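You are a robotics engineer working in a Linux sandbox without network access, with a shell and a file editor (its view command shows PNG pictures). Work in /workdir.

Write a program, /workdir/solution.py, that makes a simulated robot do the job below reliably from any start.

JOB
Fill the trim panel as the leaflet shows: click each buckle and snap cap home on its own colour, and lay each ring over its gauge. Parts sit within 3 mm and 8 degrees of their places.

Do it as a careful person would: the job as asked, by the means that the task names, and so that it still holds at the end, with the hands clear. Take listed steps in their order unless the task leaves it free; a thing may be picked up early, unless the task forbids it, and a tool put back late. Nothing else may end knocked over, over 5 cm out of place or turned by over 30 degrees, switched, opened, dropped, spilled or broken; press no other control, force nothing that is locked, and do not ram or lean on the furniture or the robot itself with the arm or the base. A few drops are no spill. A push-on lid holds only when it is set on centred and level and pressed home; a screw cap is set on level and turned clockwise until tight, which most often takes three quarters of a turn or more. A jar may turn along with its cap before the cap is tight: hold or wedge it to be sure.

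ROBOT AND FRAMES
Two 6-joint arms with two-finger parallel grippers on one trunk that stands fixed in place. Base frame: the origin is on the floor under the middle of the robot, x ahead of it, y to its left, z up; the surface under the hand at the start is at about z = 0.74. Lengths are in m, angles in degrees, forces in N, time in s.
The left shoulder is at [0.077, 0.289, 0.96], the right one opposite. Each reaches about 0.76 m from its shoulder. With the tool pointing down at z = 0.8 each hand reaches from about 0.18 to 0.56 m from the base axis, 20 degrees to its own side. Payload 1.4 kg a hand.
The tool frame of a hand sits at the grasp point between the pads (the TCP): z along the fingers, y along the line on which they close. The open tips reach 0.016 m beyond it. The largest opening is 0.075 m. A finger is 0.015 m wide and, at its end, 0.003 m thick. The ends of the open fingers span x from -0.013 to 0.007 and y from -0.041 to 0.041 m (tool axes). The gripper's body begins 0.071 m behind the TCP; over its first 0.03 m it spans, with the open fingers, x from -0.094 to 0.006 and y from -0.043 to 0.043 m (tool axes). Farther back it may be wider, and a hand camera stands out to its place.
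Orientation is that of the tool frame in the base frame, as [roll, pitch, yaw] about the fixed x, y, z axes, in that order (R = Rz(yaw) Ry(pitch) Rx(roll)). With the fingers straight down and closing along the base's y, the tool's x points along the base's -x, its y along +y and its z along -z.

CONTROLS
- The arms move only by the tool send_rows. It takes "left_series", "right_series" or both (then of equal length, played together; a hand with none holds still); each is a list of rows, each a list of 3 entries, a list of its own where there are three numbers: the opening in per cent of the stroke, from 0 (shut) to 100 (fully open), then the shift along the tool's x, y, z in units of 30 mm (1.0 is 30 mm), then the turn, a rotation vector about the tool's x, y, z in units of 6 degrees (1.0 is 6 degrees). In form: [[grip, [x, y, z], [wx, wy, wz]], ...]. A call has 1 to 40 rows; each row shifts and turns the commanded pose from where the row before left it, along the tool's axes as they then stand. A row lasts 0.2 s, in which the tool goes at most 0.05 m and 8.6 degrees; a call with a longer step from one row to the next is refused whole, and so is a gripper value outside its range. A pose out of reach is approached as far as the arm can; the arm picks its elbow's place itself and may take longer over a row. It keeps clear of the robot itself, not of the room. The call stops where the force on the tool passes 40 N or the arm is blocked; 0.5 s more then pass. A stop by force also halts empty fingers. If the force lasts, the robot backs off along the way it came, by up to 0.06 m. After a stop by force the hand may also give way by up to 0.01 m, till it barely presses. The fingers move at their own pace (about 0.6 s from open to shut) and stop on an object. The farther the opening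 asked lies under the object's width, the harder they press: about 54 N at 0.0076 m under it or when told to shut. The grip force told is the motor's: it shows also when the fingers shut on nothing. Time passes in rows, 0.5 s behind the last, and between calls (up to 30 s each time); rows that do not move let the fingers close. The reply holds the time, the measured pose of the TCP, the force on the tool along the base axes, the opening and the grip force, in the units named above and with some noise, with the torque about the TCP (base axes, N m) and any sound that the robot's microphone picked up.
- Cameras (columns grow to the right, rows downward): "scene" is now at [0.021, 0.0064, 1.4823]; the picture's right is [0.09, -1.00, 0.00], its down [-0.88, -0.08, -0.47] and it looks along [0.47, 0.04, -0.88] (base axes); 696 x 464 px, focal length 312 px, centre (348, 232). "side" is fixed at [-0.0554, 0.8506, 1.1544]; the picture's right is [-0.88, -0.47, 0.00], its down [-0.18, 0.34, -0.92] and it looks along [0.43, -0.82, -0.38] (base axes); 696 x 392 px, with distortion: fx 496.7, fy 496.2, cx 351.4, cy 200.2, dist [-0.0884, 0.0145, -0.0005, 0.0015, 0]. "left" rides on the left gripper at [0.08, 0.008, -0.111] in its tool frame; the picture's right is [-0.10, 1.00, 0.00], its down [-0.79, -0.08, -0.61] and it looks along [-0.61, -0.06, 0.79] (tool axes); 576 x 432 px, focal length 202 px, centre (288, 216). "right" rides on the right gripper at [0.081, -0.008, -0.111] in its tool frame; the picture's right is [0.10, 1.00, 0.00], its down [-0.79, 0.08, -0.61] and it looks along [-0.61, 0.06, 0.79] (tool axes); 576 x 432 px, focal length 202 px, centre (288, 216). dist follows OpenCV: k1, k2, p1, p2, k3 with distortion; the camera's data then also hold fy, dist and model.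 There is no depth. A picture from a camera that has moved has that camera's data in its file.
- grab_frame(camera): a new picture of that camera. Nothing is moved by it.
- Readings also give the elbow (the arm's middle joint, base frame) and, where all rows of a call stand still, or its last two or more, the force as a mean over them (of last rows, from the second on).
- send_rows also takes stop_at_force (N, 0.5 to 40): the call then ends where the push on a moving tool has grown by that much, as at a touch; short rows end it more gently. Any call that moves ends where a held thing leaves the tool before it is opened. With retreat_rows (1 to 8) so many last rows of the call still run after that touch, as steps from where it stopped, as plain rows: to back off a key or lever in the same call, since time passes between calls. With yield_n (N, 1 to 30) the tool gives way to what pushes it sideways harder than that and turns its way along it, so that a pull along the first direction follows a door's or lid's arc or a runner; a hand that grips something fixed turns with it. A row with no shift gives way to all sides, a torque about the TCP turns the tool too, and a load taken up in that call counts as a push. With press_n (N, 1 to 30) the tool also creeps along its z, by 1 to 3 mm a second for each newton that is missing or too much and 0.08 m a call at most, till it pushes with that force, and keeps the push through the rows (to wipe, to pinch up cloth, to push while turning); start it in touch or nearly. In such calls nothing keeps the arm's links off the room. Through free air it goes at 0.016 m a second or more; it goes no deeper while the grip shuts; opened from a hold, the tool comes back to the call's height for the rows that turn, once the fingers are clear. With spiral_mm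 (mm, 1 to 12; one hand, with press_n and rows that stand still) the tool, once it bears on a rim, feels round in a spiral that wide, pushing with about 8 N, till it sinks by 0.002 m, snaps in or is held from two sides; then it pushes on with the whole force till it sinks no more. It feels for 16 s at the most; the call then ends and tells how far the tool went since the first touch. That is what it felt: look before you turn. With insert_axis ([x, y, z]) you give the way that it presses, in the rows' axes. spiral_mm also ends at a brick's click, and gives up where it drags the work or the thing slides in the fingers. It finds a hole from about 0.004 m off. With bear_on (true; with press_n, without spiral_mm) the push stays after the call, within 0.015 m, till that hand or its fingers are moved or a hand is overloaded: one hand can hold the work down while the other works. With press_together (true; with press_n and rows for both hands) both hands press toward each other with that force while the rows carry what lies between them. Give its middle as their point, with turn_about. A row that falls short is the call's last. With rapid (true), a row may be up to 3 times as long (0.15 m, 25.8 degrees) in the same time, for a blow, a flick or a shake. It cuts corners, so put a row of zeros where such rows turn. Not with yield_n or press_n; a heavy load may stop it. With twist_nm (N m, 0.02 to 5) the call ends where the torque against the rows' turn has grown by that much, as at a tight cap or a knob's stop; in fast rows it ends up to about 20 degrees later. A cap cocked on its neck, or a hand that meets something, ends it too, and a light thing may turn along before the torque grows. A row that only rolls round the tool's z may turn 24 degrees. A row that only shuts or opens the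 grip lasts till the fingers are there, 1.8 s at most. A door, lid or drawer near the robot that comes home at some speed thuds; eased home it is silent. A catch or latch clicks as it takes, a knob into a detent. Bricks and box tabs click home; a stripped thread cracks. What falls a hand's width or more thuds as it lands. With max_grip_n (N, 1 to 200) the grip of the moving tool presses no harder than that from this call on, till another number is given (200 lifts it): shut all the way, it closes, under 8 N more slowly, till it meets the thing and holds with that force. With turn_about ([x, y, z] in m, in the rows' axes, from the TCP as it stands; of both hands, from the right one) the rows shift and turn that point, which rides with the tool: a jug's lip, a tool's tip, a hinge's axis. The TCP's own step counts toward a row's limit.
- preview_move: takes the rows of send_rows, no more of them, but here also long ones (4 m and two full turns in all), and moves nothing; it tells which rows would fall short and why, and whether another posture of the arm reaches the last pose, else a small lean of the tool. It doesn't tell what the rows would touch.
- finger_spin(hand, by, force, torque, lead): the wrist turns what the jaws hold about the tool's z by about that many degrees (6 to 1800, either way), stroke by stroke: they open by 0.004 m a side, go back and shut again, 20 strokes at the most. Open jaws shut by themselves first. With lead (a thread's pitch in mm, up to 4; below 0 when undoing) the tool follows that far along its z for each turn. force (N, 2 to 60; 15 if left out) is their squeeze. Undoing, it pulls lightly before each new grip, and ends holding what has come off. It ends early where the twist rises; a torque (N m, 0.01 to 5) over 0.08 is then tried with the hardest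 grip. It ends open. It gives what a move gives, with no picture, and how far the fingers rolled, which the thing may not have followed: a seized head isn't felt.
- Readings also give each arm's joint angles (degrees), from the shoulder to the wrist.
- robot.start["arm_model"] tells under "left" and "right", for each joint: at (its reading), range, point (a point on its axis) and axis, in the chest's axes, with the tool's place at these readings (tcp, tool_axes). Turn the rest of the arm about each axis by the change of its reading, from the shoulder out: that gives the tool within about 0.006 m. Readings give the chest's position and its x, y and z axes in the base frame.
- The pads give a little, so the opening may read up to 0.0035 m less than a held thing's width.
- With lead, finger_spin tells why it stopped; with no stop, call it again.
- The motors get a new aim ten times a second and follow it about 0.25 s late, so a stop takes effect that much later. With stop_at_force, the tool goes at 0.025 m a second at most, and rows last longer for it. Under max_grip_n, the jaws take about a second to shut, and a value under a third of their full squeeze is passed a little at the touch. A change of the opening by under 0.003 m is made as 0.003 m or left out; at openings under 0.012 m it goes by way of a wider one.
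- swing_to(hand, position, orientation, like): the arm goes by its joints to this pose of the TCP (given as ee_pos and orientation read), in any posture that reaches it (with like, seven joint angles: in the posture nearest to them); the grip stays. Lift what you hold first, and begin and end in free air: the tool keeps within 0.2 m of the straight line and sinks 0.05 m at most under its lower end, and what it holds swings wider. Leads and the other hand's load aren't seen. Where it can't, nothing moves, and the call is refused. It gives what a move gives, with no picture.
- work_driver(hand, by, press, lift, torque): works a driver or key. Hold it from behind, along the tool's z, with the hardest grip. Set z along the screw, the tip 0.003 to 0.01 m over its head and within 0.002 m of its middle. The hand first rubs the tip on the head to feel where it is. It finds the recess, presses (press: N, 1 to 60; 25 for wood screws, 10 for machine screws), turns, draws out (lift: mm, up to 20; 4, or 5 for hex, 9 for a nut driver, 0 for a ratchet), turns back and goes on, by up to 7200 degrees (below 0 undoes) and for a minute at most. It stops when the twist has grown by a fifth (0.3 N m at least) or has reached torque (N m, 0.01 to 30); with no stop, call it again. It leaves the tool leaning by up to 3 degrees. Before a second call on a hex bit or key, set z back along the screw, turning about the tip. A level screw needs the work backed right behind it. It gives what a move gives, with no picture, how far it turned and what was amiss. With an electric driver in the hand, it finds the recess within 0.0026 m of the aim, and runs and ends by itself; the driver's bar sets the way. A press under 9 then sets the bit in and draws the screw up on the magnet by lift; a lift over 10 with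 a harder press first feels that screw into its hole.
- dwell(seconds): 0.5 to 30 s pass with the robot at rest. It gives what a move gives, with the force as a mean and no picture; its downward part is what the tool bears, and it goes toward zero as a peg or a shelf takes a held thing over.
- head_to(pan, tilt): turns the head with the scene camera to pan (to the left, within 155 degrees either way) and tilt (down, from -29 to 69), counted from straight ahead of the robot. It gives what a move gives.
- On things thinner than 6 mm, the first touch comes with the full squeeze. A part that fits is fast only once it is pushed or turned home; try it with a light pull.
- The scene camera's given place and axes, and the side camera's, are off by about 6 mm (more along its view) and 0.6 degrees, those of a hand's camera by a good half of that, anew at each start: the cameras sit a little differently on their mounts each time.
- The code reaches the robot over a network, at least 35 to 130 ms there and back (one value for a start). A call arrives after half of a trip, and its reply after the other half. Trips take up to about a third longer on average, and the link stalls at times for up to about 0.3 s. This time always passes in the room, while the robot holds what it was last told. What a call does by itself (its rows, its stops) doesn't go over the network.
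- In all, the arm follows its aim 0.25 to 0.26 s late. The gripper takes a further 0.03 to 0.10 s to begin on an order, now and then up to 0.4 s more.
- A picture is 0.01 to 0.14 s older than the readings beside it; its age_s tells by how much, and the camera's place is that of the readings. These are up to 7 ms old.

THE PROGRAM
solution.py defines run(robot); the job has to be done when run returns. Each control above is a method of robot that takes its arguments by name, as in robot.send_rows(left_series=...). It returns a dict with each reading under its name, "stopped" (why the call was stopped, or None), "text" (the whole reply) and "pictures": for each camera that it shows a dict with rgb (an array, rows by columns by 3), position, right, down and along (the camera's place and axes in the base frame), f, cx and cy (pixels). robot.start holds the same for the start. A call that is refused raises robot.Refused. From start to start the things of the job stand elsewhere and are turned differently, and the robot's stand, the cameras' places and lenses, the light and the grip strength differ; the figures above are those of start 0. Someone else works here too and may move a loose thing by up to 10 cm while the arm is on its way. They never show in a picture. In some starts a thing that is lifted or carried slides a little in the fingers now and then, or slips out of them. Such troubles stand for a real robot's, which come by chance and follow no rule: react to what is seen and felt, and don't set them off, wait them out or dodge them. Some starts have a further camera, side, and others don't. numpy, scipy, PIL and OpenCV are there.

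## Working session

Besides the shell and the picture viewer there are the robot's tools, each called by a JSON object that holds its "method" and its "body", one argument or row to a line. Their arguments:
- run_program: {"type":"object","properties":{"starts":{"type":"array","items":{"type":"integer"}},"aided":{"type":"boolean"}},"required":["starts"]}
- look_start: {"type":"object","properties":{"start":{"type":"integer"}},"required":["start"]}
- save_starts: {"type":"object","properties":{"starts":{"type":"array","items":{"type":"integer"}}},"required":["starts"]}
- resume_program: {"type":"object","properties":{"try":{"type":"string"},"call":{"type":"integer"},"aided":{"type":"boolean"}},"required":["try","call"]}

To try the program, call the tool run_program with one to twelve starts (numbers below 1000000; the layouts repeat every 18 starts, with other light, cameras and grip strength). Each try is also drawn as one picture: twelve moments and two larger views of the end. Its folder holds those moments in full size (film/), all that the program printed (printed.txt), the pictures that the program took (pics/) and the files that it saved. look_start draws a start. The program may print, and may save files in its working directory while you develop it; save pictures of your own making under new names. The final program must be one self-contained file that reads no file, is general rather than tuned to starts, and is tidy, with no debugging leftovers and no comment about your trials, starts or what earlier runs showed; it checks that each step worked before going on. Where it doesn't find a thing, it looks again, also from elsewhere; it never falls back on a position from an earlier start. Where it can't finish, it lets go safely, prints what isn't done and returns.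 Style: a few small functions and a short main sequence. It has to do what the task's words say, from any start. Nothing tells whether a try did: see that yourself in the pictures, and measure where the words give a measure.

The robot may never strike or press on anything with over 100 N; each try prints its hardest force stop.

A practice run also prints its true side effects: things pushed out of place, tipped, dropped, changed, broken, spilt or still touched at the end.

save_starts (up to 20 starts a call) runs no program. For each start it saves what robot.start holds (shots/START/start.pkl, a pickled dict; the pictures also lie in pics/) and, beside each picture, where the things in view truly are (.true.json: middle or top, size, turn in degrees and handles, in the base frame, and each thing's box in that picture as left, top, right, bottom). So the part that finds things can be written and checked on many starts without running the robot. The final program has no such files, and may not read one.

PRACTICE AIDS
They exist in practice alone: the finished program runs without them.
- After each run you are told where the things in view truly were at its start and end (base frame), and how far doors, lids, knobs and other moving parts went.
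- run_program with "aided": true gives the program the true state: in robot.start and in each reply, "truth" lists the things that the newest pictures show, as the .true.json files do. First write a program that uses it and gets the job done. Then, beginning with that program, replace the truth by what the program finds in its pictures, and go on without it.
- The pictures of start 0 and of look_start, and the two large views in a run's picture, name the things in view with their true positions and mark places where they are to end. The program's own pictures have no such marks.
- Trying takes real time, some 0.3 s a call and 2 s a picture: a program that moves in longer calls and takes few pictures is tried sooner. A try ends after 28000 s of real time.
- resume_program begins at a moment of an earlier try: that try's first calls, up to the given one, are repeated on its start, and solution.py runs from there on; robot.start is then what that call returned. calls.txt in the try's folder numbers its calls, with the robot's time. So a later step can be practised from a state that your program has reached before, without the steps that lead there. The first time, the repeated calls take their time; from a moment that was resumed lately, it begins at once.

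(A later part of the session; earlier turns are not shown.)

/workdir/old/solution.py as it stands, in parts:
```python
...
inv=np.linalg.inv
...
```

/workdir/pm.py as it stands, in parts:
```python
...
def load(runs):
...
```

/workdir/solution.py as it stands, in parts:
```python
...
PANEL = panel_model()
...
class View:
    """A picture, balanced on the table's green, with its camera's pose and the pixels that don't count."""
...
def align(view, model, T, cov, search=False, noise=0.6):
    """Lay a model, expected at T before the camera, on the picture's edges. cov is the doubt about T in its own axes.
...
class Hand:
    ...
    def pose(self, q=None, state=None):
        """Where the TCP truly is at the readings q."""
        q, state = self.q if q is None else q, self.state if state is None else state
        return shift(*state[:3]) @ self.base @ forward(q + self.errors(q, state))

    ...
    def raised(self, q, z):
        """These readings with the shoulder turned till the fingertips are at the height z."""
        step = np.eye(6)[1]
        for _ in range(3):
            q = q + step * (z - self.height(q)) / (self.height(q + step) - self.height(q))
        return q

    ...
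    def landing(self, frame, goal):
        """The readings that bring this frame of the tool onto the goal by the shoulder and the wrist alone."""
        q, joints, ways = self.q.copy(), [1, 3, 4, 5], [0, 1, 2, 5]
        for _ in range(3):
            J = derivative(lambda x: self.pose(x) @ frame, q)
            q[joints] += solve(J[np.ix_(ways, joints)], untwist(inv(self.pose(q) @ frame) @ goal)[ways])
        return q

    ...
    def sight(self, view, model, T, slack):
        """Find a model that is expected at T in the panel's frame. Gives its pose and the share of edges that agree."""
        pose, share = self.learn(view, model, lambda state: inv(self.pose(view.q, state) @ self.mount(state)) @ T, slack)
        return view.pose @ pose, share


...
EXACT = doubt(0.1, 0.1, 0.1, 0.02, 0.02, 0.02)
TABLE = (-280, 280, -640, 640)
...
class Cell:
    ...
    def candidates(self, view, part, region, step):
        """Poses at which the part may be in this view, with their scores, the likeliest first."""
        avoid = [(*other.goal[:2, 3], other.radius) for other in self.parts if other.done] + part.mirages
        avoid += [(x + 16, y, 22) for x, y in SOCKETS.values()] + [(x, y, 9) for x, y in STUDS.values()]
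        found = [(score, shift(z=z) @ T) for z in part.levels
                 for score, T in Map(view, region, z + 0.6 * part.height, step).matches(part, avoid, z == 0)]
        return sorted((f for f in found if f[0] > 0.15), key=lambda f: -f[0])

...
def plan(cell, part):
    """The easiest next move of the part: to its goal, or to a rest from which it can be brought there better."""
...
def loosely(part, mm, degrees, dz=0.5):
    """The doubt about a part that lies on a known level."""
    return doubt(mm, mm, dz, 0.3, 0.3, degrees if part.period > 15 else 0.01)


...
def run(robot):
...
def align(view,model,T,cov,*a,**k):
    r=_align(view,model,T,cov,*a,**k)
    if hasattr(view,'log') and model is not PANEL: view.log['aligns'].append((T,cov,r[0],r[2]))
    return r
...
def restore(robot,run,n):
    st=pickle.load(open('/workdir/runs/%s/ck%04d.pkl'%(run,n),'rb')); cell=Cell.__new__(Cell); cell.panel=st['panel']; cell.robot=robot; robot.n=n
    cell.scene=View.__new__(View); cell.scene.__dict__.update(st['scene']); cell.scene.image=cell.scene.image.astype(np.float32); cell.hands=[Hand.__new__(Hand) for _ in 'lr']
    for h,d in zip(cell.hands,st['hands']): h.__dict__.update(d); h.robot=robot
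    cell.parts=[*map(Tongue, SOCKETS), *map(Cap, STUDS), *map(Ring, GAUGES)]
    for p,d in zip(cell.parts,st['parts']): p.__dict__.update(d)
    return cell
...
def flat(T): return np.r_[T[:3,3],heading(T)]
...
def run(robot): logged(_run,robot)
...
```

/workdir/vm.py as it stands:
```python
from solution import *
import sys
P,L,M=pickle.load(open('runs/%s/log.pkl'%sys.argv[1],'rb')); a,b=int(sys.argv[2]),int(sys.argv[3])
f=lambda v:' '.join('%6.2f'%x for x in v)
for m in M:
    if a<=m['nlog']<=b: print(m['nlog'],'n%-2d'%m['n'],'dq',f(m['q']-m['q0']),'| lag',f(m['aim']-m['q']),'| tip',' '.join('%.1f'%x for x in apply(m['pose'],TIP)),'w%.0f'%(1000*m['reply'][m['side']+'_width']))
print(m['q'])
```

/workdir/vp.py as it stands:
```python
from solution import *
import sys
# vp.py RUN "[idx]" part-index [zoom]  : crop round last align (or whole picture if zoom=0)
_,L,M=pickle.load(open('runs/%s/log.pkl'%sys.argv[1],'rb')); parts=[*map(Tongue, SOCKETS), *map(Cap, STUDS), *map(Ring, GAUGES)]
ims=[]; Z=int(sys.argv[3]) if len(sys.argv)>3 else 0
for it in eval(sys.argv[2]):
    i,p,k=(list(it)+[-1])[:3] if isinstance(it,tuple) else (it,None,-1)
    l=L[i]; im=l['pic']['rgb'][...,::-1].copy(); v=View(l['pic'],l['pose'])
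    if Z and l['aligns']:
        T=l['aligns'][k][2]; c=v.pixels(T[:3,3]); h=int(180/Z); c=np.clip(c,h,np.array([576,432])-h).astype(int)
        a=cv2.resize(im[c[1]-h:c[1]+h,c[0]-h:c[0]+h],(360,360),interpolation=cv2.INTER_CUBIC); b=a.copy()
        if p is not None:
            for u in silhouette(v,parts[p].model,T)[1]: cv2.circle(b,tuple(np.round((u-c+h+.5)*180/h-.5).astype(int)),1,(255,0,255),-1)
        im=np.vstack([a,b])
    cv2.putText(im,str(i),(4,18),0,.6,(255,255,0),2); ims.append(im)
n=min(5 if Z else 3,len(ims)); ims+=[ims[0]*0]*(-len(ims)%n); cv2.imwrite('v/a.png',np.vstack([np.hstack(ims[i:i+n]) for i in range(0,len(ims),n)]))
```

View /workdir/v/b.png

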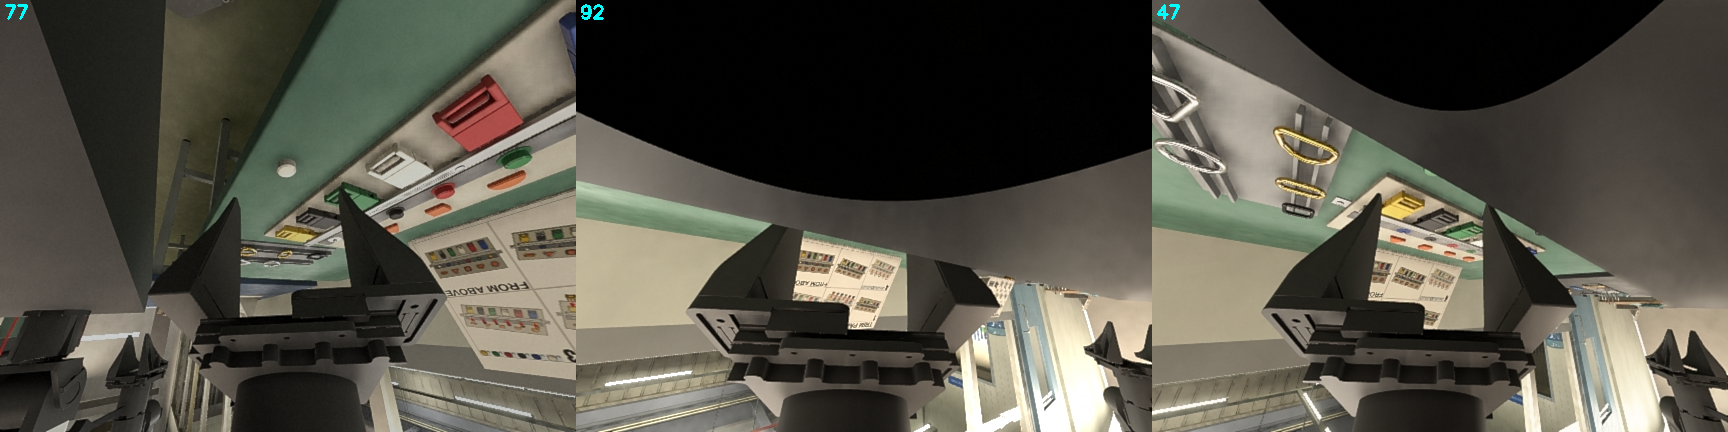

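View /workdir/v/a.png

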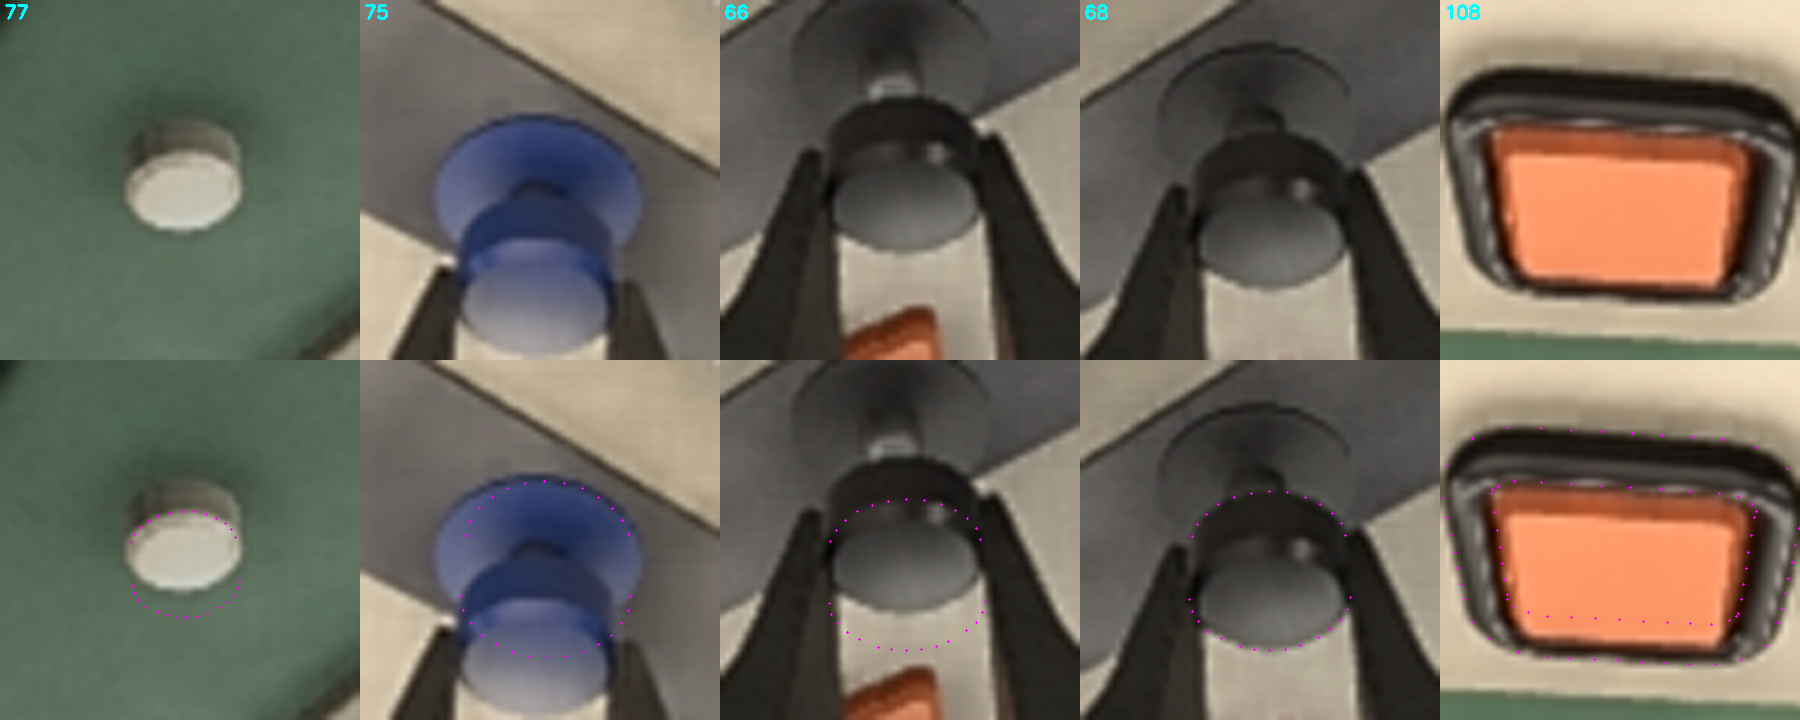

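```bash
cd /workdir; python vp.py 025_start0 "[14,15,41,42,51,52,69,72,83,90,91,109]"; python - <<'E'
from solution import *
_,L,M=pickle.load(open('runs/025_start0/log.pkl','rb'))
for i in (14,15,41,42,47,51,52,69,72,77,83,90,91,92,109): print(i,L[i]['side'],1000*np.array(L[i]['pic']['position']))
E
```

```text
14 left [164.7 315.4 907.7]
15 left [213.4 308.6 867.8]
41 left [174.8 195.2 902.3]
42 left [218.5 145.3 869.4]
47 right [ 150.8 -243.4  880.2]
51 right [ 156.  -240.4  887.2]
52 left [237.9 -39.  864.5]
69 left [219.6 138.6 903.4]
72 right [219.3   8.  867.8]
77 left [178.4 158.3 886.7]
83 left [176.5 194.8 903.8]
90 right [ 186.4 -277.1  911.1]
91 right [ 233.  -254.6  880.8]
92 right [ 136.9 -260.2  873. ]
109 right [ 185.1 -317.5  904.9]
```

View /workdir/v/a.png

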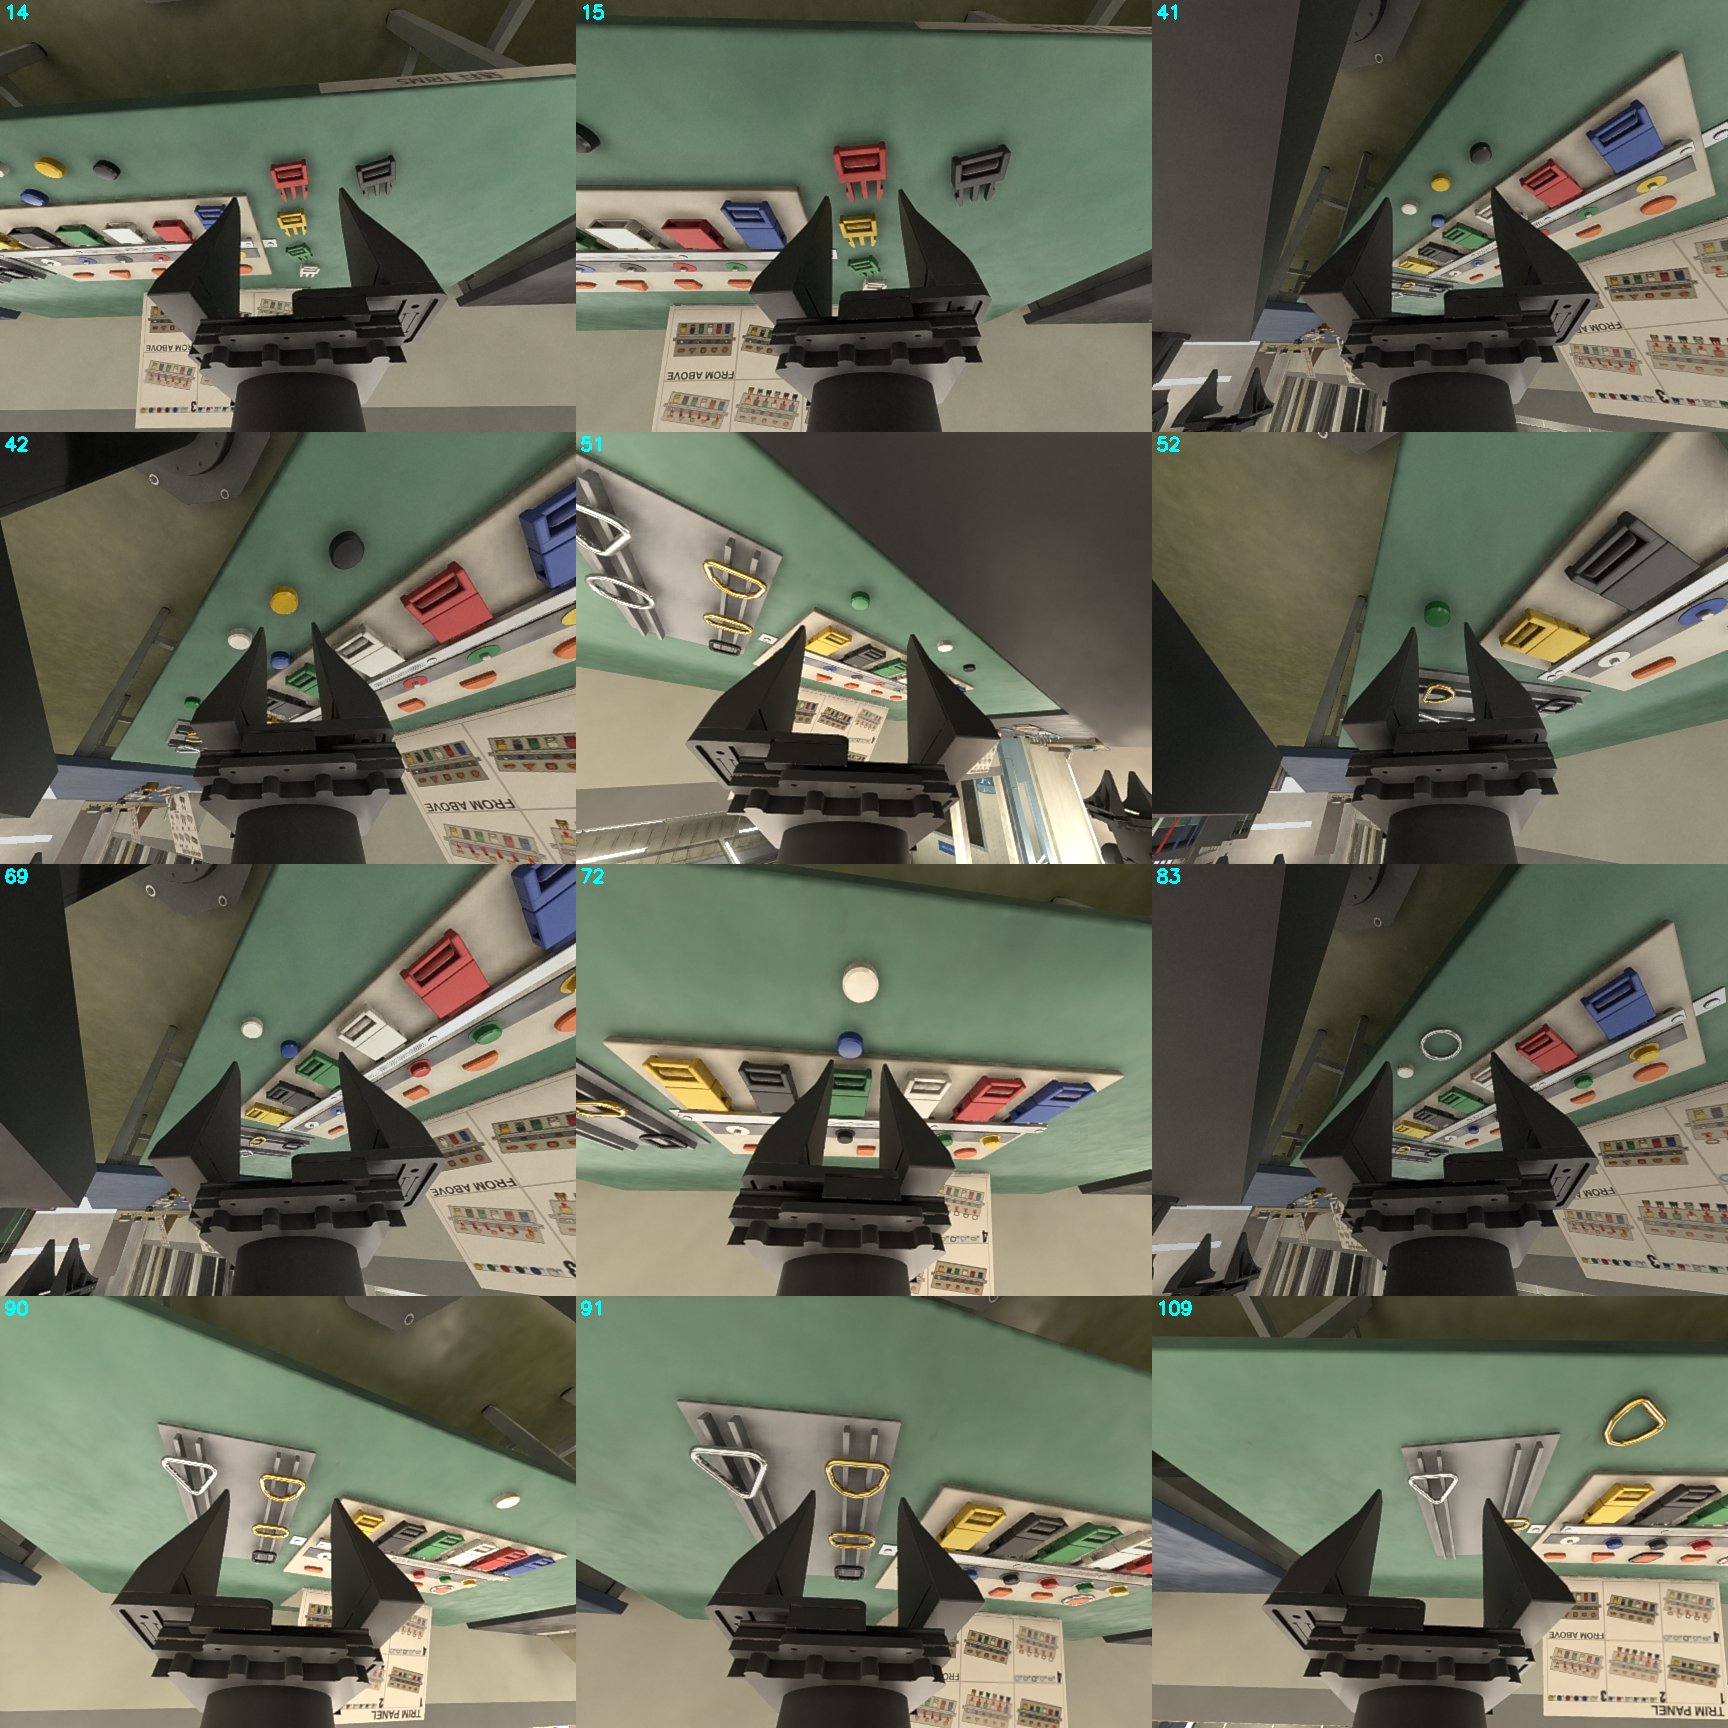

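View /workdir/start0/pics/000_side.png

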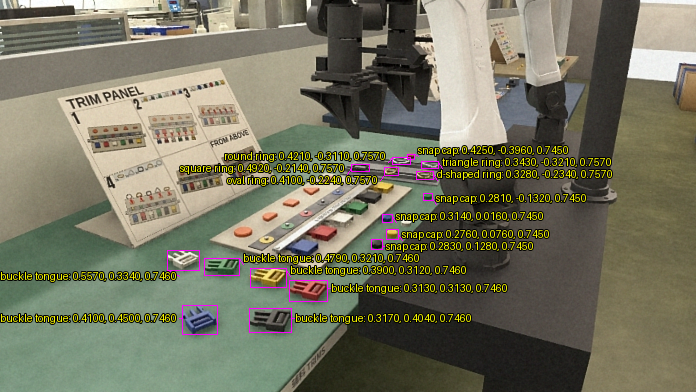

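```bash
cd /workdir; sed -i 's/P,L,M=/_,L,M=/' vm.py; python vm.py 025_start0 92 92; python - <<'E'
from solution import *
_,L,M=pickle.load(open('runs/025_start0/log.pkl','rb'))
for m in M:
    t=m['reply']['text']
    if 'short' in t or 'itself' in t or 'clear' in t: print(m['call'],m['nlog'],m['aim']-m['q'],t[:200])
E
sed -n 660,672p runs/025_start0/calls.txt | cut -c1-200; cat > prof.py <<'E'
from solution import *
import cProfile,pstats
class R: pass
r=R(); cell=restore(r,'025_start0',554); p=cell.parts[11]
_,L,M=pickle.load(open('runs/025_start0/log.pkl','rb'))
def f():
    c=cell.candidates(cell.scene,p,TABLE,2); p.pose=c[0][1]; plan(cell,p)
    l=L[77]; v=View(l['pic'],l['pose']); v.q=l['q']; v.log=l; h=cell.hands[0]; h.sight(v,PANEL,np.eye(4),EXACT); x,y=p.pose[:2,3]
    for s,T in cell.candidates(v,p,(x-150,x+150,y-150,y+150),1.5): print(s,flat(T),align(v,p.model,inv(v.pose)@T,loosely(p,4,6,2),True)[2])
    h.steer
    for _ in range(10): h.landing(np.eye(4),h.pose()); h.raised(h.q,50)
cProfile.run('f()','/tmp/p'); pstats.Stats('/tmp/p').sort_stats('cumtime').print_stats(22)
E
python prof.py | cut -c1-150
```

```text
92 n1  dq   0.05   2.79  -0.01   0.09   0.03  -0.01 | lag  -0.05   1.04  -0.29  -0.09  -0.03   0.01 | tip -123.4 -284.0 9.5 w61
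92 n1  dq   0.04   1.14   0.01  -0.02  -0.02   0.01 | lag  -0.04   0.78  -0.31   0.02   0.02  -0.01 | tip -127.1 -284.6 4.6 w61
92 n1  dq  -0.03   0.00  -0.00  -0.00   0.02  -0.00 | lag  -0.01   0.78  -0.30   0.02   0.00  -0.00 | tip -127.0 -284.8 4.6 w47
92 n6  dq   0.03  -7.03  -0.01  -0.19  -0.02   0.01 | lag  -0.03  -1.41  -0.29   0.19   0.02  -0.01 | tip -106.1 -279.7 35.3 w47
92 n8  dq  16.78  -3.99   5.83  -1.38   5.71  52.89 | lag   0.33  -1.54   0.75  -0.59   0.65   0.98 | tip -147.6 -186.9 36.2 w47
92 n5  dq  -0.02   6.32   0.01   0.20   0.01   0.50 | lag  -0.05   1.20  -0.12  -0.24   0.08   0.49 | tip -163.9 -196.1 8.7 w47
92 n1  dq  -0.01   3.61  -0.04   0.16   0.01   0.00 | lag   0.01   1.27  -0.26  -0.16  -0.01  -0.00 | tip -175.1 -202.6 -6.4 w47
92 n1  dq  -0.02  -0.02   0.04  -0.06   0.01  -0.11 | lag   0.02   2.46  -0.34   0.06  -0.01   0.11 | tip -175.0 -202.7 -6.5 w47
92 n1  dq  -0.04  -0.01  -0.04  -0.02  -0.04   0.01 | lag   0.04  -0.04  -0.26   0.02   0.04  -0.01 | tip -174.6 -202.6 -6.3 w47
92 n1  dq  -0.01  -0.05   0.01  -0.02   0.01   0.00 | lag   0.06   0.00  -0.28   0.04   0.02  -0.01 | tip -174.4 -202.6 -6.2 w60
92 n8  dq  -0.07 -10.57  -0.02  -0.28  -0.13   0.10 | lag   0.07  -0.41  -0.28   0.28   0.13  -0.10 | tip -144.9 -186.1 39.7 w60
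92 n4  dq   0.00  -5.51  -0.02  -0.11  -0.00   0.00 | lag  -0.00  -0.25  -0.28   0.11   0.00  -0.00 | tip -132.0 -178.7 66.4 w60
92 n18 dq -92.49  -5.56 -17.74  42.44  -6.71 -59.40 | lag   0.27  -0.44  -1.61   0.75  -0.03  -0.51 | tip -288.0 -542.5 152.5 w60
92 n29 dq  95.99 -22.40  44.12 -55.49  -0.39  -0.50 | lag   0.22  -0.59   0.91  -1.22   0.59   0.50 | tip -200.2 -224.5 67.6 w75
92 n3  dq  -0.31   3.61   0.01  -0.50   0.61   0.20 | lag  -0.26   0.15   0.90  -0.72   0.53   0.81 | tip -204.5 -229.4 56.7 w75
[-62.   -0.1 104.8  75.    0.    0.3]
115 21 [-0.1  1.9  0.8 -0.7 -0.9 -0.4] time_s: 209.2
left_ee_pos: [0.3191, 0.0751, 0.7795]
left_orientation: [-176.3, 33.0, -177.9]
left_wrist_force: [0.1, -0.7, 3.6]
left_wrist_torque: [0.05, 0.11, -0.08]
left_width: 0.035
left_gripper_fo
117 22 [-0.  -0.1 -0.4  0.6 -0.  -0.1] time_s: 210.6
left_ee_pos: [0.3189, 0.0754, 0.7791]
left_orientation: [-176.4, 32.9, -177.9]
left_wrist_force: [0.4, 1.2, 1.3]
left_wrist_torque: [0.02, -0.01, -0.08]
left_width: 0.035
left_gripper_fo
118 22 [-0.  -0.1 -0.4  0.5  0.  -0. ] time_s: 211.3
left_ee_pos: [0.3188, 0.0755, 0.7791]
left_orientation: [-176.4, 32.9, -177.9]
left_wrist_force: [0.0, -0.3, 1.7]
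left_wrist_torque: [-0.02, 0.01, -0.04]
left_width: 0.035
left_gripper_f
119 22 [-0.  -0.1 -0.4  0.4 -0.   0. ] time_s: 212.1
left_ee_pos: [0.3188, 0.0755, 0.779]
left_orientation: [-176.5, 32.9, -177.9]
left_wrist_force: [-0.1, 0.0, 1.6]
left_wrist_torque: [-0.04, -0.02, -0.1]
left_width: 0.035
left_gripper_fo
120 22 [-0.  -0.1 -0.4  0.4  0.  -0. ] time_s: 212.9
left_ee_pos: [0.3188, 0.0756, 0.779]
left_orientation: [-176.5, 32.9, -177.9]
left_wrist_force: [0.7, 0.5, 1.2]
left_wrist_torque: [-0.03, 0.04, -0.04]
left_width: 0.035
left_gripper_for
121 22 [ 0.  -0.1 -0.4  0.5 -0.  -0. ] time_s: 213.6
left_ee_pos: [0.3187, 0.0756, 0.779]
left_orientation: [-176.5, 32.9, -177.9]
left_wrist_force: [0.1, 0.4, 1.8]
left_wrist_torque: [-0.04, 0.0, -0.08]
left_width: 0.035
left_gripper_forc
122 22 [-0.  -0.2 -0.3  0.5 -0.   0. ] time_s: 214.4
left_ee_pos: [0.3189, 0.0754, 0.7788]
left_orientation: [-176.5, 32.9, -177.9]
left_wrist_force: [-0.4, -0.2, 0.8]
left_wrist_torque: [0.0, 0.02, -0.07]
left_width: 0.035
left_gripper_fo
123 22 [ 0.  -0.2 -0.3  0.5 -0.  -0. ] time_s: 215.2
left_ee_pos: [0.3188, 0.0754, 0.7788]
left_orientation: [-176.5, 32.9, -177.9]
left_wrist_force: [0.3, 0.9, 1.9]
left_wrist_torque: [-0.06, -0.01, -0.05]
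left_width: 0.035
left_gripper_f
124 22 [ 0.  -0.2 -0.3  0.5 -0.   0. ] time_s: 215.9
left_ee_pos: [0.3188, 0.0754, 0.7787]
left_orientation: [-176.5, 32.9, -177.9]
left_wrist_force: [-0.4, 0.6, 2.4]
left_wrist_torque: [0.0, 0.07, -0.03]
left_width: 0.035
left_gripper_for
125 22 [ 0.  -0.2 -0.3  0.5  0.1  0.1] time_s: 216.7
left_ee_pos: [0.3188, 0.0755, 0.7787]
left_orientation: [-176.5, 32.9, -177.9]
left_wrist_force: [0.1, 1.1, 1.8]
left_wrist_torque: [0.02, 0.03, -0.08]
left_width: 0.035
left_gripper_for
127 23 [ 0.  -0.1 -0.3  0.5 -0.  -1.1] time_s: 218.0
left_ee_pos: [0.3187, 0.0755, 0.7786]
left_orientation: [-176.5, 32.9, -177.9]
left_wrist_force: [-0.9, 0.5, 0.9]
left_wrist_torque: [-0.03, 0.03, -0.05]
left_width: 0.035
left_gripper_f
128 23 [ 0.  -0.1 -0.3  0.5  0.  -1.2] time_s: 218.8
left_ee_pos: [0.3187, 0.0756, 0.7786]
left_orientation: [-176.5, 32.9, -177.9]
left_wrist_force: [0.8, 0.4, 2.1]
left_wrist_torque: [0.0, 0.03, -0.09]
left_width: 0.035
left_gripper_forc
129 23 [ 0.  -0.1 -0.3  0.4 -0.  -1.1] time_s: 219.6
left_ee_pos: [0.3186, 0.0756, 0.7785]
left_orientation: [-176.5, 32.9, -177.9]
left_wrist_force: [-0.2, 0.6, 2.6]
left_wrist_torque: [0.02, 0.03, -0.03]
left_width: 0.035
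left_gripper_fo
130 23 [ 0.  -0.1 -0.3  0.4  0.  -1.2] time_s: 220.3
left_ee_pos: [0.3186, 0.0757, 0.7785]
left_orientation: [-176.6, 32.8, -178.0]
left_wrist_force: [-0.4, 0.8, 1.7]
left_wrist_torque: [-0.02, 0.05, -0.05]
left_width: 0.035
left_gripper_f
131 23 [-0.  -0.1 -0.3  0.4 -0.  -1.1] time_s: 221.1
left_ee_pos: [0.3186, 0.0757, 0.7784]
left_orientation: [-176.6, 32.8, -178.0]
left_wrist_force: [0.7, 0.3, 2.7]
left_wrist_torque: [-0.03, 0.04, -0.07]
left_width: 0.035
left_gripper_fo
132 23 [ 0.  -0.1 -0.3  0.4 -0.  -1.1] time_s: 221.8
left_ee_pos: [0.3185, 0.0757, 0.7784]
left_orientation: [-176.6, 32.8, -178.0]
left_wrist_force: [0.1, 0.1, 0.7]
left_wrist_torque: [-0.01, 0.02, -0.06]
left_width: 0.035
left_gripper_fo
133 23 [ 0.  -0.1 -0.3  0.4  0.  -1.2] time_s: 222.6
left_ee_pos: [0.3185, 0.0758, 0.7784]
left_orientation: [-176.6, 32.8, -178.0]
left_wrist_force: [-0.1, 0.7, 1.5]
left_wrist_torque: [0.0, 0.04, -0.07]
left_width: 0.035
left_gripper_for
134 23 [ 0.  -0.1 -0.3  0.4 -0.  -1.1] time_s: 223.4
left_ee_pos: [0.3185, 0.0758, 0.7783]
left_orientation: [-176.6, 32.8, -178.0]
left_wrist_force: [0.1, 0.4, 0.1]
left_wrist_torque: [-0.06, 0.02, -0.05]
left_width: 0.035
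left_gripper_fo
135 23 [ 0.  -0.1 -0.3  0.4 -0.  -1.1] time_s: 224.2
left_ee_pos: [0.3184, 0.0758, 0.7783]
left_orientation: [-176.6, 32.8, -178.0]
left_wrist_force: [-0.3, -0.1, 1.2]
left_wrist_torque: [-0.04, 0.05, -0.07]
left_width: 0.035
left_gripper_
137 24 [-0.  -0.  -0.4  0.4  0.   0. ] time_s: 225.5
left_ee_pos: [0.3184, 0.0761, 0.7783]
left_orientation: [-176.6, 32.8, -178.0]
left_wrist_force: [-0.5, 0.3, 1.4]
left_wrist_torque: [-0.04, 0.0, -0.07]
left_width: 0.035
left_gripper_fo
138 24 [-0.  -0.  -0.4  0.3  0.   0. ] time_s: 226.3
left_ee_pos: [0.3184, 0.0761, 0.7783]
left_orientation: [-176.6, 32.8, -178.0]
left_wrist_force: [-0.9, 0.3, 1.5]
left_wrist_torque: [-0.01, 0.03, -0.06]
left_width: 0.035
left_gripper_f
139 24 [-0.  -0.  -0.4  0.3 -0.  -0. ] time_s: 227.1
left_ee_pos: [0.3183, 0.0762, 0.7782]
left_orientation: [-176.6, 32.8, -178.0]
left_wrist_force: [0.6, 1.3, 1.5]
left_wrist_torque: [-0.05, 0.0, -0.04]
left_width: 0.035
left_gripper_for
140 24 [-0.  -0.  -0.4  0.3  0.   0. ] time_s: 227.8
left_ee_pos: [0.3183, 0.0762, 0.7782]
left_orientation: [-176.6, 32.8, -178.0]
left_wrist_force: [-0.2, 1.4, 3.0]
left_wrist_torque: [-0.04, -0.02, -0.07]
left_width: 0.035
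left_gripper_
141 24 [-0.  -0.  -0.4  0.3  0.   0. ] time_s: 228.6
left_ee_pos: [0.3183, 0.0762, 0.7782]
left_orientation: [-176.6, 32.8, -178.0]
left_wrist_force: [-0.7, 0.8, 1.1]
left_wrist_torque: [-0.02, -0.03, -0.06]
left_width: 0.035
left_gripper_
142 24 [-0.  -0.  -0.4  0.3 -0.  -0. ] time_s: 229.4
left_ee_pos: [0.3182, 0.0763, 0.7781]
left_orientation: [-176.6, 32.8, -178.0]
left_wrist_force: [-1.4, 1.1, 1.3]
left_wrist_torque: [0.01, 0.01, -0.08]
left_width: 0.035
left_gripper_fo
143 24 [-0.  -0.  -0.4  0.2  0.   0. ] time_s: 230.2
left_ee_pos: [0.3182, 0.0763, 0.7781]
left_orientation: [-176.7, 32.8, -178.0]
left_wrist_force: [-0.1, 0.2, 1.5]
left_wrist_torque: [-0.05, 0.01, -0.05]
left_width: 0.035
left_gripper_f
144 24 [-0.  -0.  -0.4  0.2  0.   0. ] time_s: 230.9
left_ee_pos: [0.3182, 0.0763, 0.7781]
left_orientation: [-176.7, 32.8, -178.0]
left_wrist_force: [0.5, 0.2, 0.9]
left_wrist_torque: [0.03, 0.05, -0.05]
left_width: 0.035
left_gripper_for
145 24 [-0.  -0.  -0.4  0.2  0.  -0. ] time_s: 231.7
left_ee_pos: [0.3182, 0.0764, 0.778]
left_orientation: [-176.7, 32.8, -178.0]
left_wrist_force: [0.0, 0.8, 1.4]
left_wrist_torque: [0.0, 0.01, -0.03]
left_width: 0.035
left_gripper_force
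147 25 [ 0.  -0.1 -0.3  0.3  0.  -0. ] time_s: 233.0
left_ee_pos: [0.3181, 0.0764, 0.778]
left_orientation: [-176.7, 32.8, -178.0]
left_wrist_force: [-0.8, 1.2, 1.9]
left_wrist_torque: [-0.01, 0.01, -0.05]
left_width: 0.035
left_gripper_fo
148 25 [ 0.  -0.1 -0.3  0.3  0.  -0. ] time_s: 233.8
left_ee_pos: [0.3181, 0.0765, 0.7779]
left_orientation: [-176.7, 32.8, -178.0]
left_wrist_force: [0.0, 0.9, 2.1]
left_wrist_torque: [-0.02, 0.04, -0.08]
left_width: 0.035
left_gripper_fo
149 25 [ 0.  -0.1 -0.3  0.3  0.   0. ] time_s: 234.5
left_ee_pos: [0.3181, 0.0765, 0.7779]
left_orientation: [-176.7, 32.8, -178.0]
left_wrist_force: [-0.3, 1.3, 1.3]
left_wrist_torque: [0.01, 0.01, -0.03]
left_width: 0.035
left_gripper_fo
150 25 [ 0.  -0.1 -0.3  0.3 -0.  -0. ] time_s: 235.3
left_ee_pos: [0.318, 0.0765, 0.7779]
left_orientation: [-176.7, 32.8, -178.0]
left_wrist_force: [0.2, 0.3, 1.6]
left_wrist_torque: [0.01, 0.02, -0.05]
left_width: 0.035
left_gripper_forc
151 25 [ 0.  -0.1 -0.3  0.3 -0.   0. ] time_s: 236.1
left_ee_pos: [0.318, 0.0765, 0.7778]
left_orientation: [-176.7, 32.8, -178.0]
left_wrist_force: [0.5, -0.3, 1.7]
left_wrist_torque: [-0.01, 0.02, -0.05]
left_width: 0.035
left_gripper_fo
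152 25 [ 0.  -0.1 -0.3  0.3  0.  -0. ] time_s: 236.9
left_ee_pos: [0.318, 0.0766, 0.7778]
left_orientation: [-176.7, 32.7, -178.0]
left_wrist_force: [0.1, 0.7, 1.6]
left_wrist_torque: [-0.03, 0.05, -0.05]
left_width: 0.035
left_gripper_for
153 25 [ 0.  -0.1 -0.3  0.3  0.   0. ] time_s: 237.6
left_ee_pos: [0.318, 0.0766, 0.7778]
left_orientation: [-176.7, 32.7, -178.0]
left_wrist_force: [-0.3, 0.6, 1.8]
left_wrist_torque: [0.01, 0.02, -0.08]
left_width: 0.035
left_gripper_for
154 25 [-0.  -0.1 -0.3  0.3  0.   0. ] time_s: 238.4
left_ee_pos: [0.3181, 0.0766, 0.7777]
left_orientation: [-176.7, 32.7, -178.0]
left_wrist_force: [-0.7, 0.4, 1.4]
left_wrist_torque: [0.0, 0.03, -0.07]
left_width: 0.035
left_gripper_for
155 25 [-0.  -0.1 -0.3  0.3  0.2 -0. ] time_s: 239.2
left_ee_pos: [0.3181, 0.0767, 0.7777]
left_orientation: [-176.7, 32.7, -178.0]
left_wrist_force: [0.2, 1.1, 0.8]
left_wrist_torque: [-0.03, 0.02, -0.05]
left_width: 0.035
left_gripper_fo
157 26 [ 0.  -0.1 -0.3  0.4  0.2  0. ] time_s: 240.6
left_ee_pos: [0.3181, 0.0767, 0.7777]
left_orientation: [-176.8, 32.7, -178.0]
left_wrist_force: [0.6, -0.4, 0.8]
left_wrist_torque: [-0.02, 0.03, -0.05]
left_width: 0.035
left_gripper_f
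158 26 [ 0.  -0.1 -0.3  0.4  0.2  0. ] time_s: 241.3
left_ee_pos: [0.318, 0.0767, 0.7776]
left_orientation: [-176.8, 32.7, -178.0]
left_wrist_force: [-0.7, 1.2, 1.9]
left_wrist_torque: [-0.03, 0.0, -0.02]
left_width: 0.035
left_gripper_for
159 26 [ 0.  -0.1 -0.3  0.4  0.2 -0. ] time_s: 242.1
left_ee_pos: [0.318, 0.0768, 0.7776]
left_orientation: [-176.8, 32.7, -178.0]
left_wrist_force: [-0.1, 0.4, 0.9]
left_wrist_torque: [-0.04, 0.0, -0.07]
left_width: 0.035
left_gripper_for
160 26 [ 0.  -0.1 -0.3  0.3  0.2  0. ] time_s: 242.9
left_ee_pos: [0.318, 0.0768, 0.7776]
left_orientation: [-176.8, 32.7, -178.0]
left_wrist_force: [-0.7, 0.7, 0.9]
left_wrist_torque: [-0.03, 0.04, -0.03]
left_width: 0.035
left_gripper_fo
161 26 [-0.  -0.1 -0.3  0.3  0.2  0. ] time_s: 243.7
left_ee_pos: [0.318, 0.0768, 0.7775]
left_orientation: [-176.8, 32.7, -178.0]
left_wrist_force: [-0.5, 0.9, 2.0]
left_wrist_torque: [-0.02, 0.02, -0.03]
left_width: 0.035
left_gripper_fo
162 26 [-0.  -0.1 -0.3  0.4  0.2  0. ] time_s: 244.4
left_ee_pos: [0.318, 0.0768, 0.7775]
left_orientation: [-176.8, 32.7, -178.0]
left_wrist_force: [-0.1, 0.1, 0.8]
left_wrist_torque: [-0.02, 0.0, -0.04]
left_width: 0.035
left_gripper_for
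163 26 [ 0.  -0.1 -0.3  0.3  0.2 -0. ] time_s: 245.2
left_ee_pos: [0.3179, 0.0769, 0.7775]
left_orientation: [-176.8, 32.7, -178.0]
left_wrist_force: [0.1, 1.6, 1.3]
left_wrist_torque: [0.01, 0.01, -0.04]
left_width: 0.035
left_gripper_for
164 26 [-0.  -0.1 -0.3  0.3  0.2  0. ] time_s: 246.0
left_ee_pos: [0.3179, 0.0769, 0.7774]
left_orientation: [-176.8, 32.7, -178.0]
left_wrist_force: [-1.0, 0.8, 1.1]
left_wrist_torque: [-0.02, -0.01, -0.05]
left_width: 0.035
left_gripper_
165 26 [-0.  -0.1 -0.3  0.3  0.2  0. ] time_s: 246.7
left_ee_pos: [0.3179, 0.0769, 0.7774]
left_orientation: [-176.8, 32.7, -178.0]
left_wrist_force: [-0.2, 0.9, 1.0]
left_wrist_torque: [-0.04, 0.03, -0.04]
left_width: 0.035
left_gripper_f
166 26 [-0.   2.8 -0.3  0.  -0.   0. ] time_s: 247.5
left_ee_pos: [0.3179, 0.0769, 0.7774]
left_orientation: [-176.8, 32.7, -178.0]
left_wrist_force: [0.2, -0.3, 1.1]
left_wrist_torque: [-0.02, 0.02, -0.06]
left_width: 0.035
left_gripper_f
167 26 [ 0.  -0.  -0.3  0.3  0.2 -0. ] time_s: 248.3
left_ee_pos: [0.3178, 0.077, 0.7774]
left_orientation: [-176.8, 32.7, -178.0]
left_wrist_force: [-0.9, 0.6, 0.9]
left_wrist_torque: [-0.06, 0.03, -0.04]
left_width: 0.035
left_gripper_fo
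168 26 [ 0.  -0.1 -0.3  0.3  0.2  0. ] time_s: 249.1
left_ee_pos: [0.3178, 0.077, 0.7773]
left_orientation: [-176.8, 32.7, -178.0]
left_wrist_force: [0.2, 1.1, 1.2]
left_wrist_torque: [0.0, 0.04, -0.02]
left_width: 0.035
left_gripper_force
169 26 [ 0.  -0.1 -0.3  0.3  0.2  0. ] time_s: 249.9
left_ee_pos: [0.3178, 0.077, 0.7773]
left_orientation: [-176.8, 32.7, -178.0]
left_wrist_force: [0.1, 1.0, 0.9]
left_wrist_torque: [-0.03, 0.05, -0.04]
left_width: 0.035
left_gripper_for
170 26 [ 0.  -0.1 -0.3  0.3  0.2  0. ] time_s: 250.7
left_ee_pos: [0.3178, 0.077, 0.7773]
left_orientation: [-176.8, 32.7, -178.0]
left_wrist_force: [-0.2, 1.2, 1.3]
left_wrist_torque: [-0.01, 0.02, -0.06]
left_width: 0.035
left_gripper_fo
171 26 [-0.  -0.1 -0.3  0.3  0.2 -0. ] time_s: 251.6
left_ee_pos: [0.3178, 0.0771, 0.7772]
left_orientation: [-176.8, 32.7, -178.0]
left_wrist_force: [-0.1, 0.2, 2.1]
left_wrist_torque: [-0.01, 0.03, -0.08]
left_width: 0.035
left_gripper_f
172 26 [ 0.  -0.1 -0.3  0.3  0.3 -0. ] time_s: 252.4
left_ee_pos: [0.3177, 0.0771, 0.7772]
left_orientation: [-176.8, 32.7, -178.1]
left_wrist_force: [0.0, 1.6, 1.4]
left_wrist_torque: [-0.01, 0.03, -0.09]
left_width: 0.035
left_gripper_fo
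173 26 [ 0.  -0.1 -0.3  0.3  0.2  0. ] time_s: 253.2
left_ee_pos: [0.3177, 0.0771, 0.7772]
left_orientation: [-176.8, 32.7, -178.1]
left_wrist_force: [0.4, 1.4, 1.6]
left_wrist_torque: [-0.02, 0.05, -0.05]
left_width: 0.035
left_gripper_fo
174 26 [ 0.  -0.1 -0.3  0.3  0.2  0. ] time_s: 254.0
left_ee_pos: [0.3177, 0.0771, 0.7772]
left_orientation: [-176.9, 32.7, -178.1]
left_wrist_force: [-0.4, 0.8, 1.6]
left_wrist_torque: [-0.03, 0.04, -0.07]
left_width: 0.035
left_gripper_f
175 26 [ 0.  -0.1 -0.3  0.3  0.2 -0. ] time_s: 254.7
left_ee_pos: [0.3176, 0.0772, 0.7771]
left_orientation: [-176.9, 32.7, -178.1]
left_wrist_force: [-0.6, 0.4, 1.1]
left_wrist_torque: [-0.03, 0.05, -0.05]
left_width: 0.035
left_gripper_f
656 92 [ 0.   2.5 -0.3  0.1 -0.   0.1] time_s: 1066.7
left_ee_pos: [0.1622, 0.4937, 0.9198]
left_orientation: [179.8, -0.2, -117.7]
left_wrist_force: [1.6, 3.2, -0.2]
left_wrist_torque: [-0.01, -0.06, -0.05]
left_width: 0.0605
left_gripper
660 1073.0 s send_rows
661 1077.3 s send_rows
662 1078.4 s head_to
663 1078.4 s grab_frame
664 1084.8 s swing_to
665 1091.5 s send_rows
666 1092.9 s send_rows
667 1092.9 s grab_frame
668 1095.5 s send_rows
669 1100.0 s send_rows
670 1101.2 s head_to
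671 1101.2 s grab_frame
672 1108.2 s swing_to
    plan right cost 0 tilt 8 final
0.8307112 [-171.  -33.   -8.    0.] 0.4642857142857143
0.28366256 [-112.5   67.5    0.     0. ] 0.17857142857142858
0.2629603 [-46.5  19.5   0.    0. ] 0.35714285714285715
Sun Dec 27 17:18:18 2026    /tmp/p

         266826 function calls (266595 primitive calls) in 3.500 seconds

   Ordered by: cumulative time
   List reduced from 610 to 22 due to restriction <22>

   ncalls  tottime  percall  cumtime  percall filename:lineno(function)
     12/1    0.000    0.000    3.500    3.500 {built-in method builtins.exec}
        1    0.000    0.000    3.499    3.499 <string>:1(<module>)
        1    0.001    0.001    3.499    3.499 /workdir/prof.py:6(f)
        1    0.001    0.001    1.340    1.340 /workdir/solution.py:1108(g)
        1    0.003    0.003    1.339    1.339 /workdir/solution.py:830(plan)
        4    0.282    0.070    1.193    0.298 /workdir/solution.py:820(holds)
        2    0.003    0.002    1.009    0.504 /workdir/solution.py:789(candidates)
        4    0.000    0.000    0.814    0.204 /workdir/solution.py:1076(align)
        4    0.006    0.001    0.814    0.204 /workdir/solution.py:385(align)
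        5    0.019    0.004    0.775    0.155 /workdir/solution.py:408(__init__)
        4    0.114    0.028    0.738    0.185 /workdir/solution.py:370(hunt)
        4    0.120    0.030    0.657    0.164 /workdir/solution.py:558(strain)
      124    0.046    0.000    0.641    0.005 {built-in method builtins.sum}
      190    0.171    0.001    0.576    0.003 /workdir/solution.py:414(<genexpr>)
        4    0.411    0.103    0.516    0.129 /workdir/solution.py:74(backward)
        1    0.000    0.000    0.477    0.477 /workdir/solution.py:723(sight)
        1    0.000    0.000    0.477    0.477 /workdir/solution.py:1072(learn)
        1    0.000    0.000    0.475    0.475 /workdir/solution.py:706(learn)
      479    0.446    0.001    0.446    0.001 {method 'reduce' of 'numpy.ufunc' objects}
    10701    0.097    0.000    0.365    0.000 /workdir/solution.py:22(twist)
        4    0.213    0.053    0.352    0.088 /workdir/solution.py:445(matches)
```

```bash
cd /workdir; python - <<'E'
from solution import *
_,L,M=pickle.load(open('runs/025_start0/log.pkl','rb'))
import collections
C=collections.Counter()
for m in M:
    ls=[l for l in m['reply']['text'].split('\n') if not l.startswith(('left','right','time_s','chest','head'))]
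    for l in ls: C[l[:230]]+=1
    if m['call'] in (114,115,117,656): print(m['call'],m['q'],ls)
for k,v in C.most_common(14): print(v,k)
E
```

```text
114 [-46.5  16.8 121.7  12.4 -21.3 -42.1] ['stops so far: 1']
115 [-46.5  20.1 121.9  12.2 -21.4 -42.6] ['stops so far: 1']
117 [-46.5  20.1 121.9  12.1 -21.4 -42.5] ['stops so far: 1']
656 [ 29.9  21.3 123.3  32.8   6.3  59.3] ['stops so far: 1']
584 stops so far: 1
11 heard: snap
1 stopped in row 8 (left hand): the arm was blocked (hand on something outside); the commanded pose is now the measured one
```

```bash
cd /workdir; python - <<'E'
from solution import *
_,L,M=pickle.load(open('runs/025_start0/log.pkl','rb'))
for m in M:
    if m['call'] in (115,125,656): print(m['call'],[l for l in m['reply']['text'].split('\n') if any(w in l for w in ('short','itself','clear'))],[k for k in m['reply'] if 'short' in k or 'left' in k])
E
```

```text
115 ["left hand out of reach, approached as far as the arm can: row 4 (row 4: the arm would meet the robot's body; short by 0.005 m and 1.0 degrees)"] ['left_ee_pos', 'left_orientation', 'left_wrist_force', 'left_wrist_torque', 'left_width', 'left_gripper_force', 'left_joint angles', 'left_elbow', 'left hand out of reach, approached as far as the arm can', "left joints allow a turn about the tool's z of"]
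125 ["left hand out of reach, approached as far as the arm can: row 1 (row 1: the arm would meet the robot's body; short by 0.01 m and 2.0 degrees)"] ['left_ee_pos', 'left_orientation', 'left_wrist_force', 'left_wrist_torque', 'left_width', 'left_gripper_force', 'left_joint angles', 'left_elbow', 'left hand out of reach, approached as far as the arm can', "left joints allow a turn about the tool's z of"]
656 ["right hand out of reach, approached as far as the arm can: row 1 (row 1: the arm would meet the robot's body; short by 0.003 m and 1.0 degrees)"] ['left_ee_pos', 'left_orientation', 'left_wrist_force', 'left_wrist_torque', 'left_width', 'left_gripper_force', 'left_joint angles', 'left_elbow']
```

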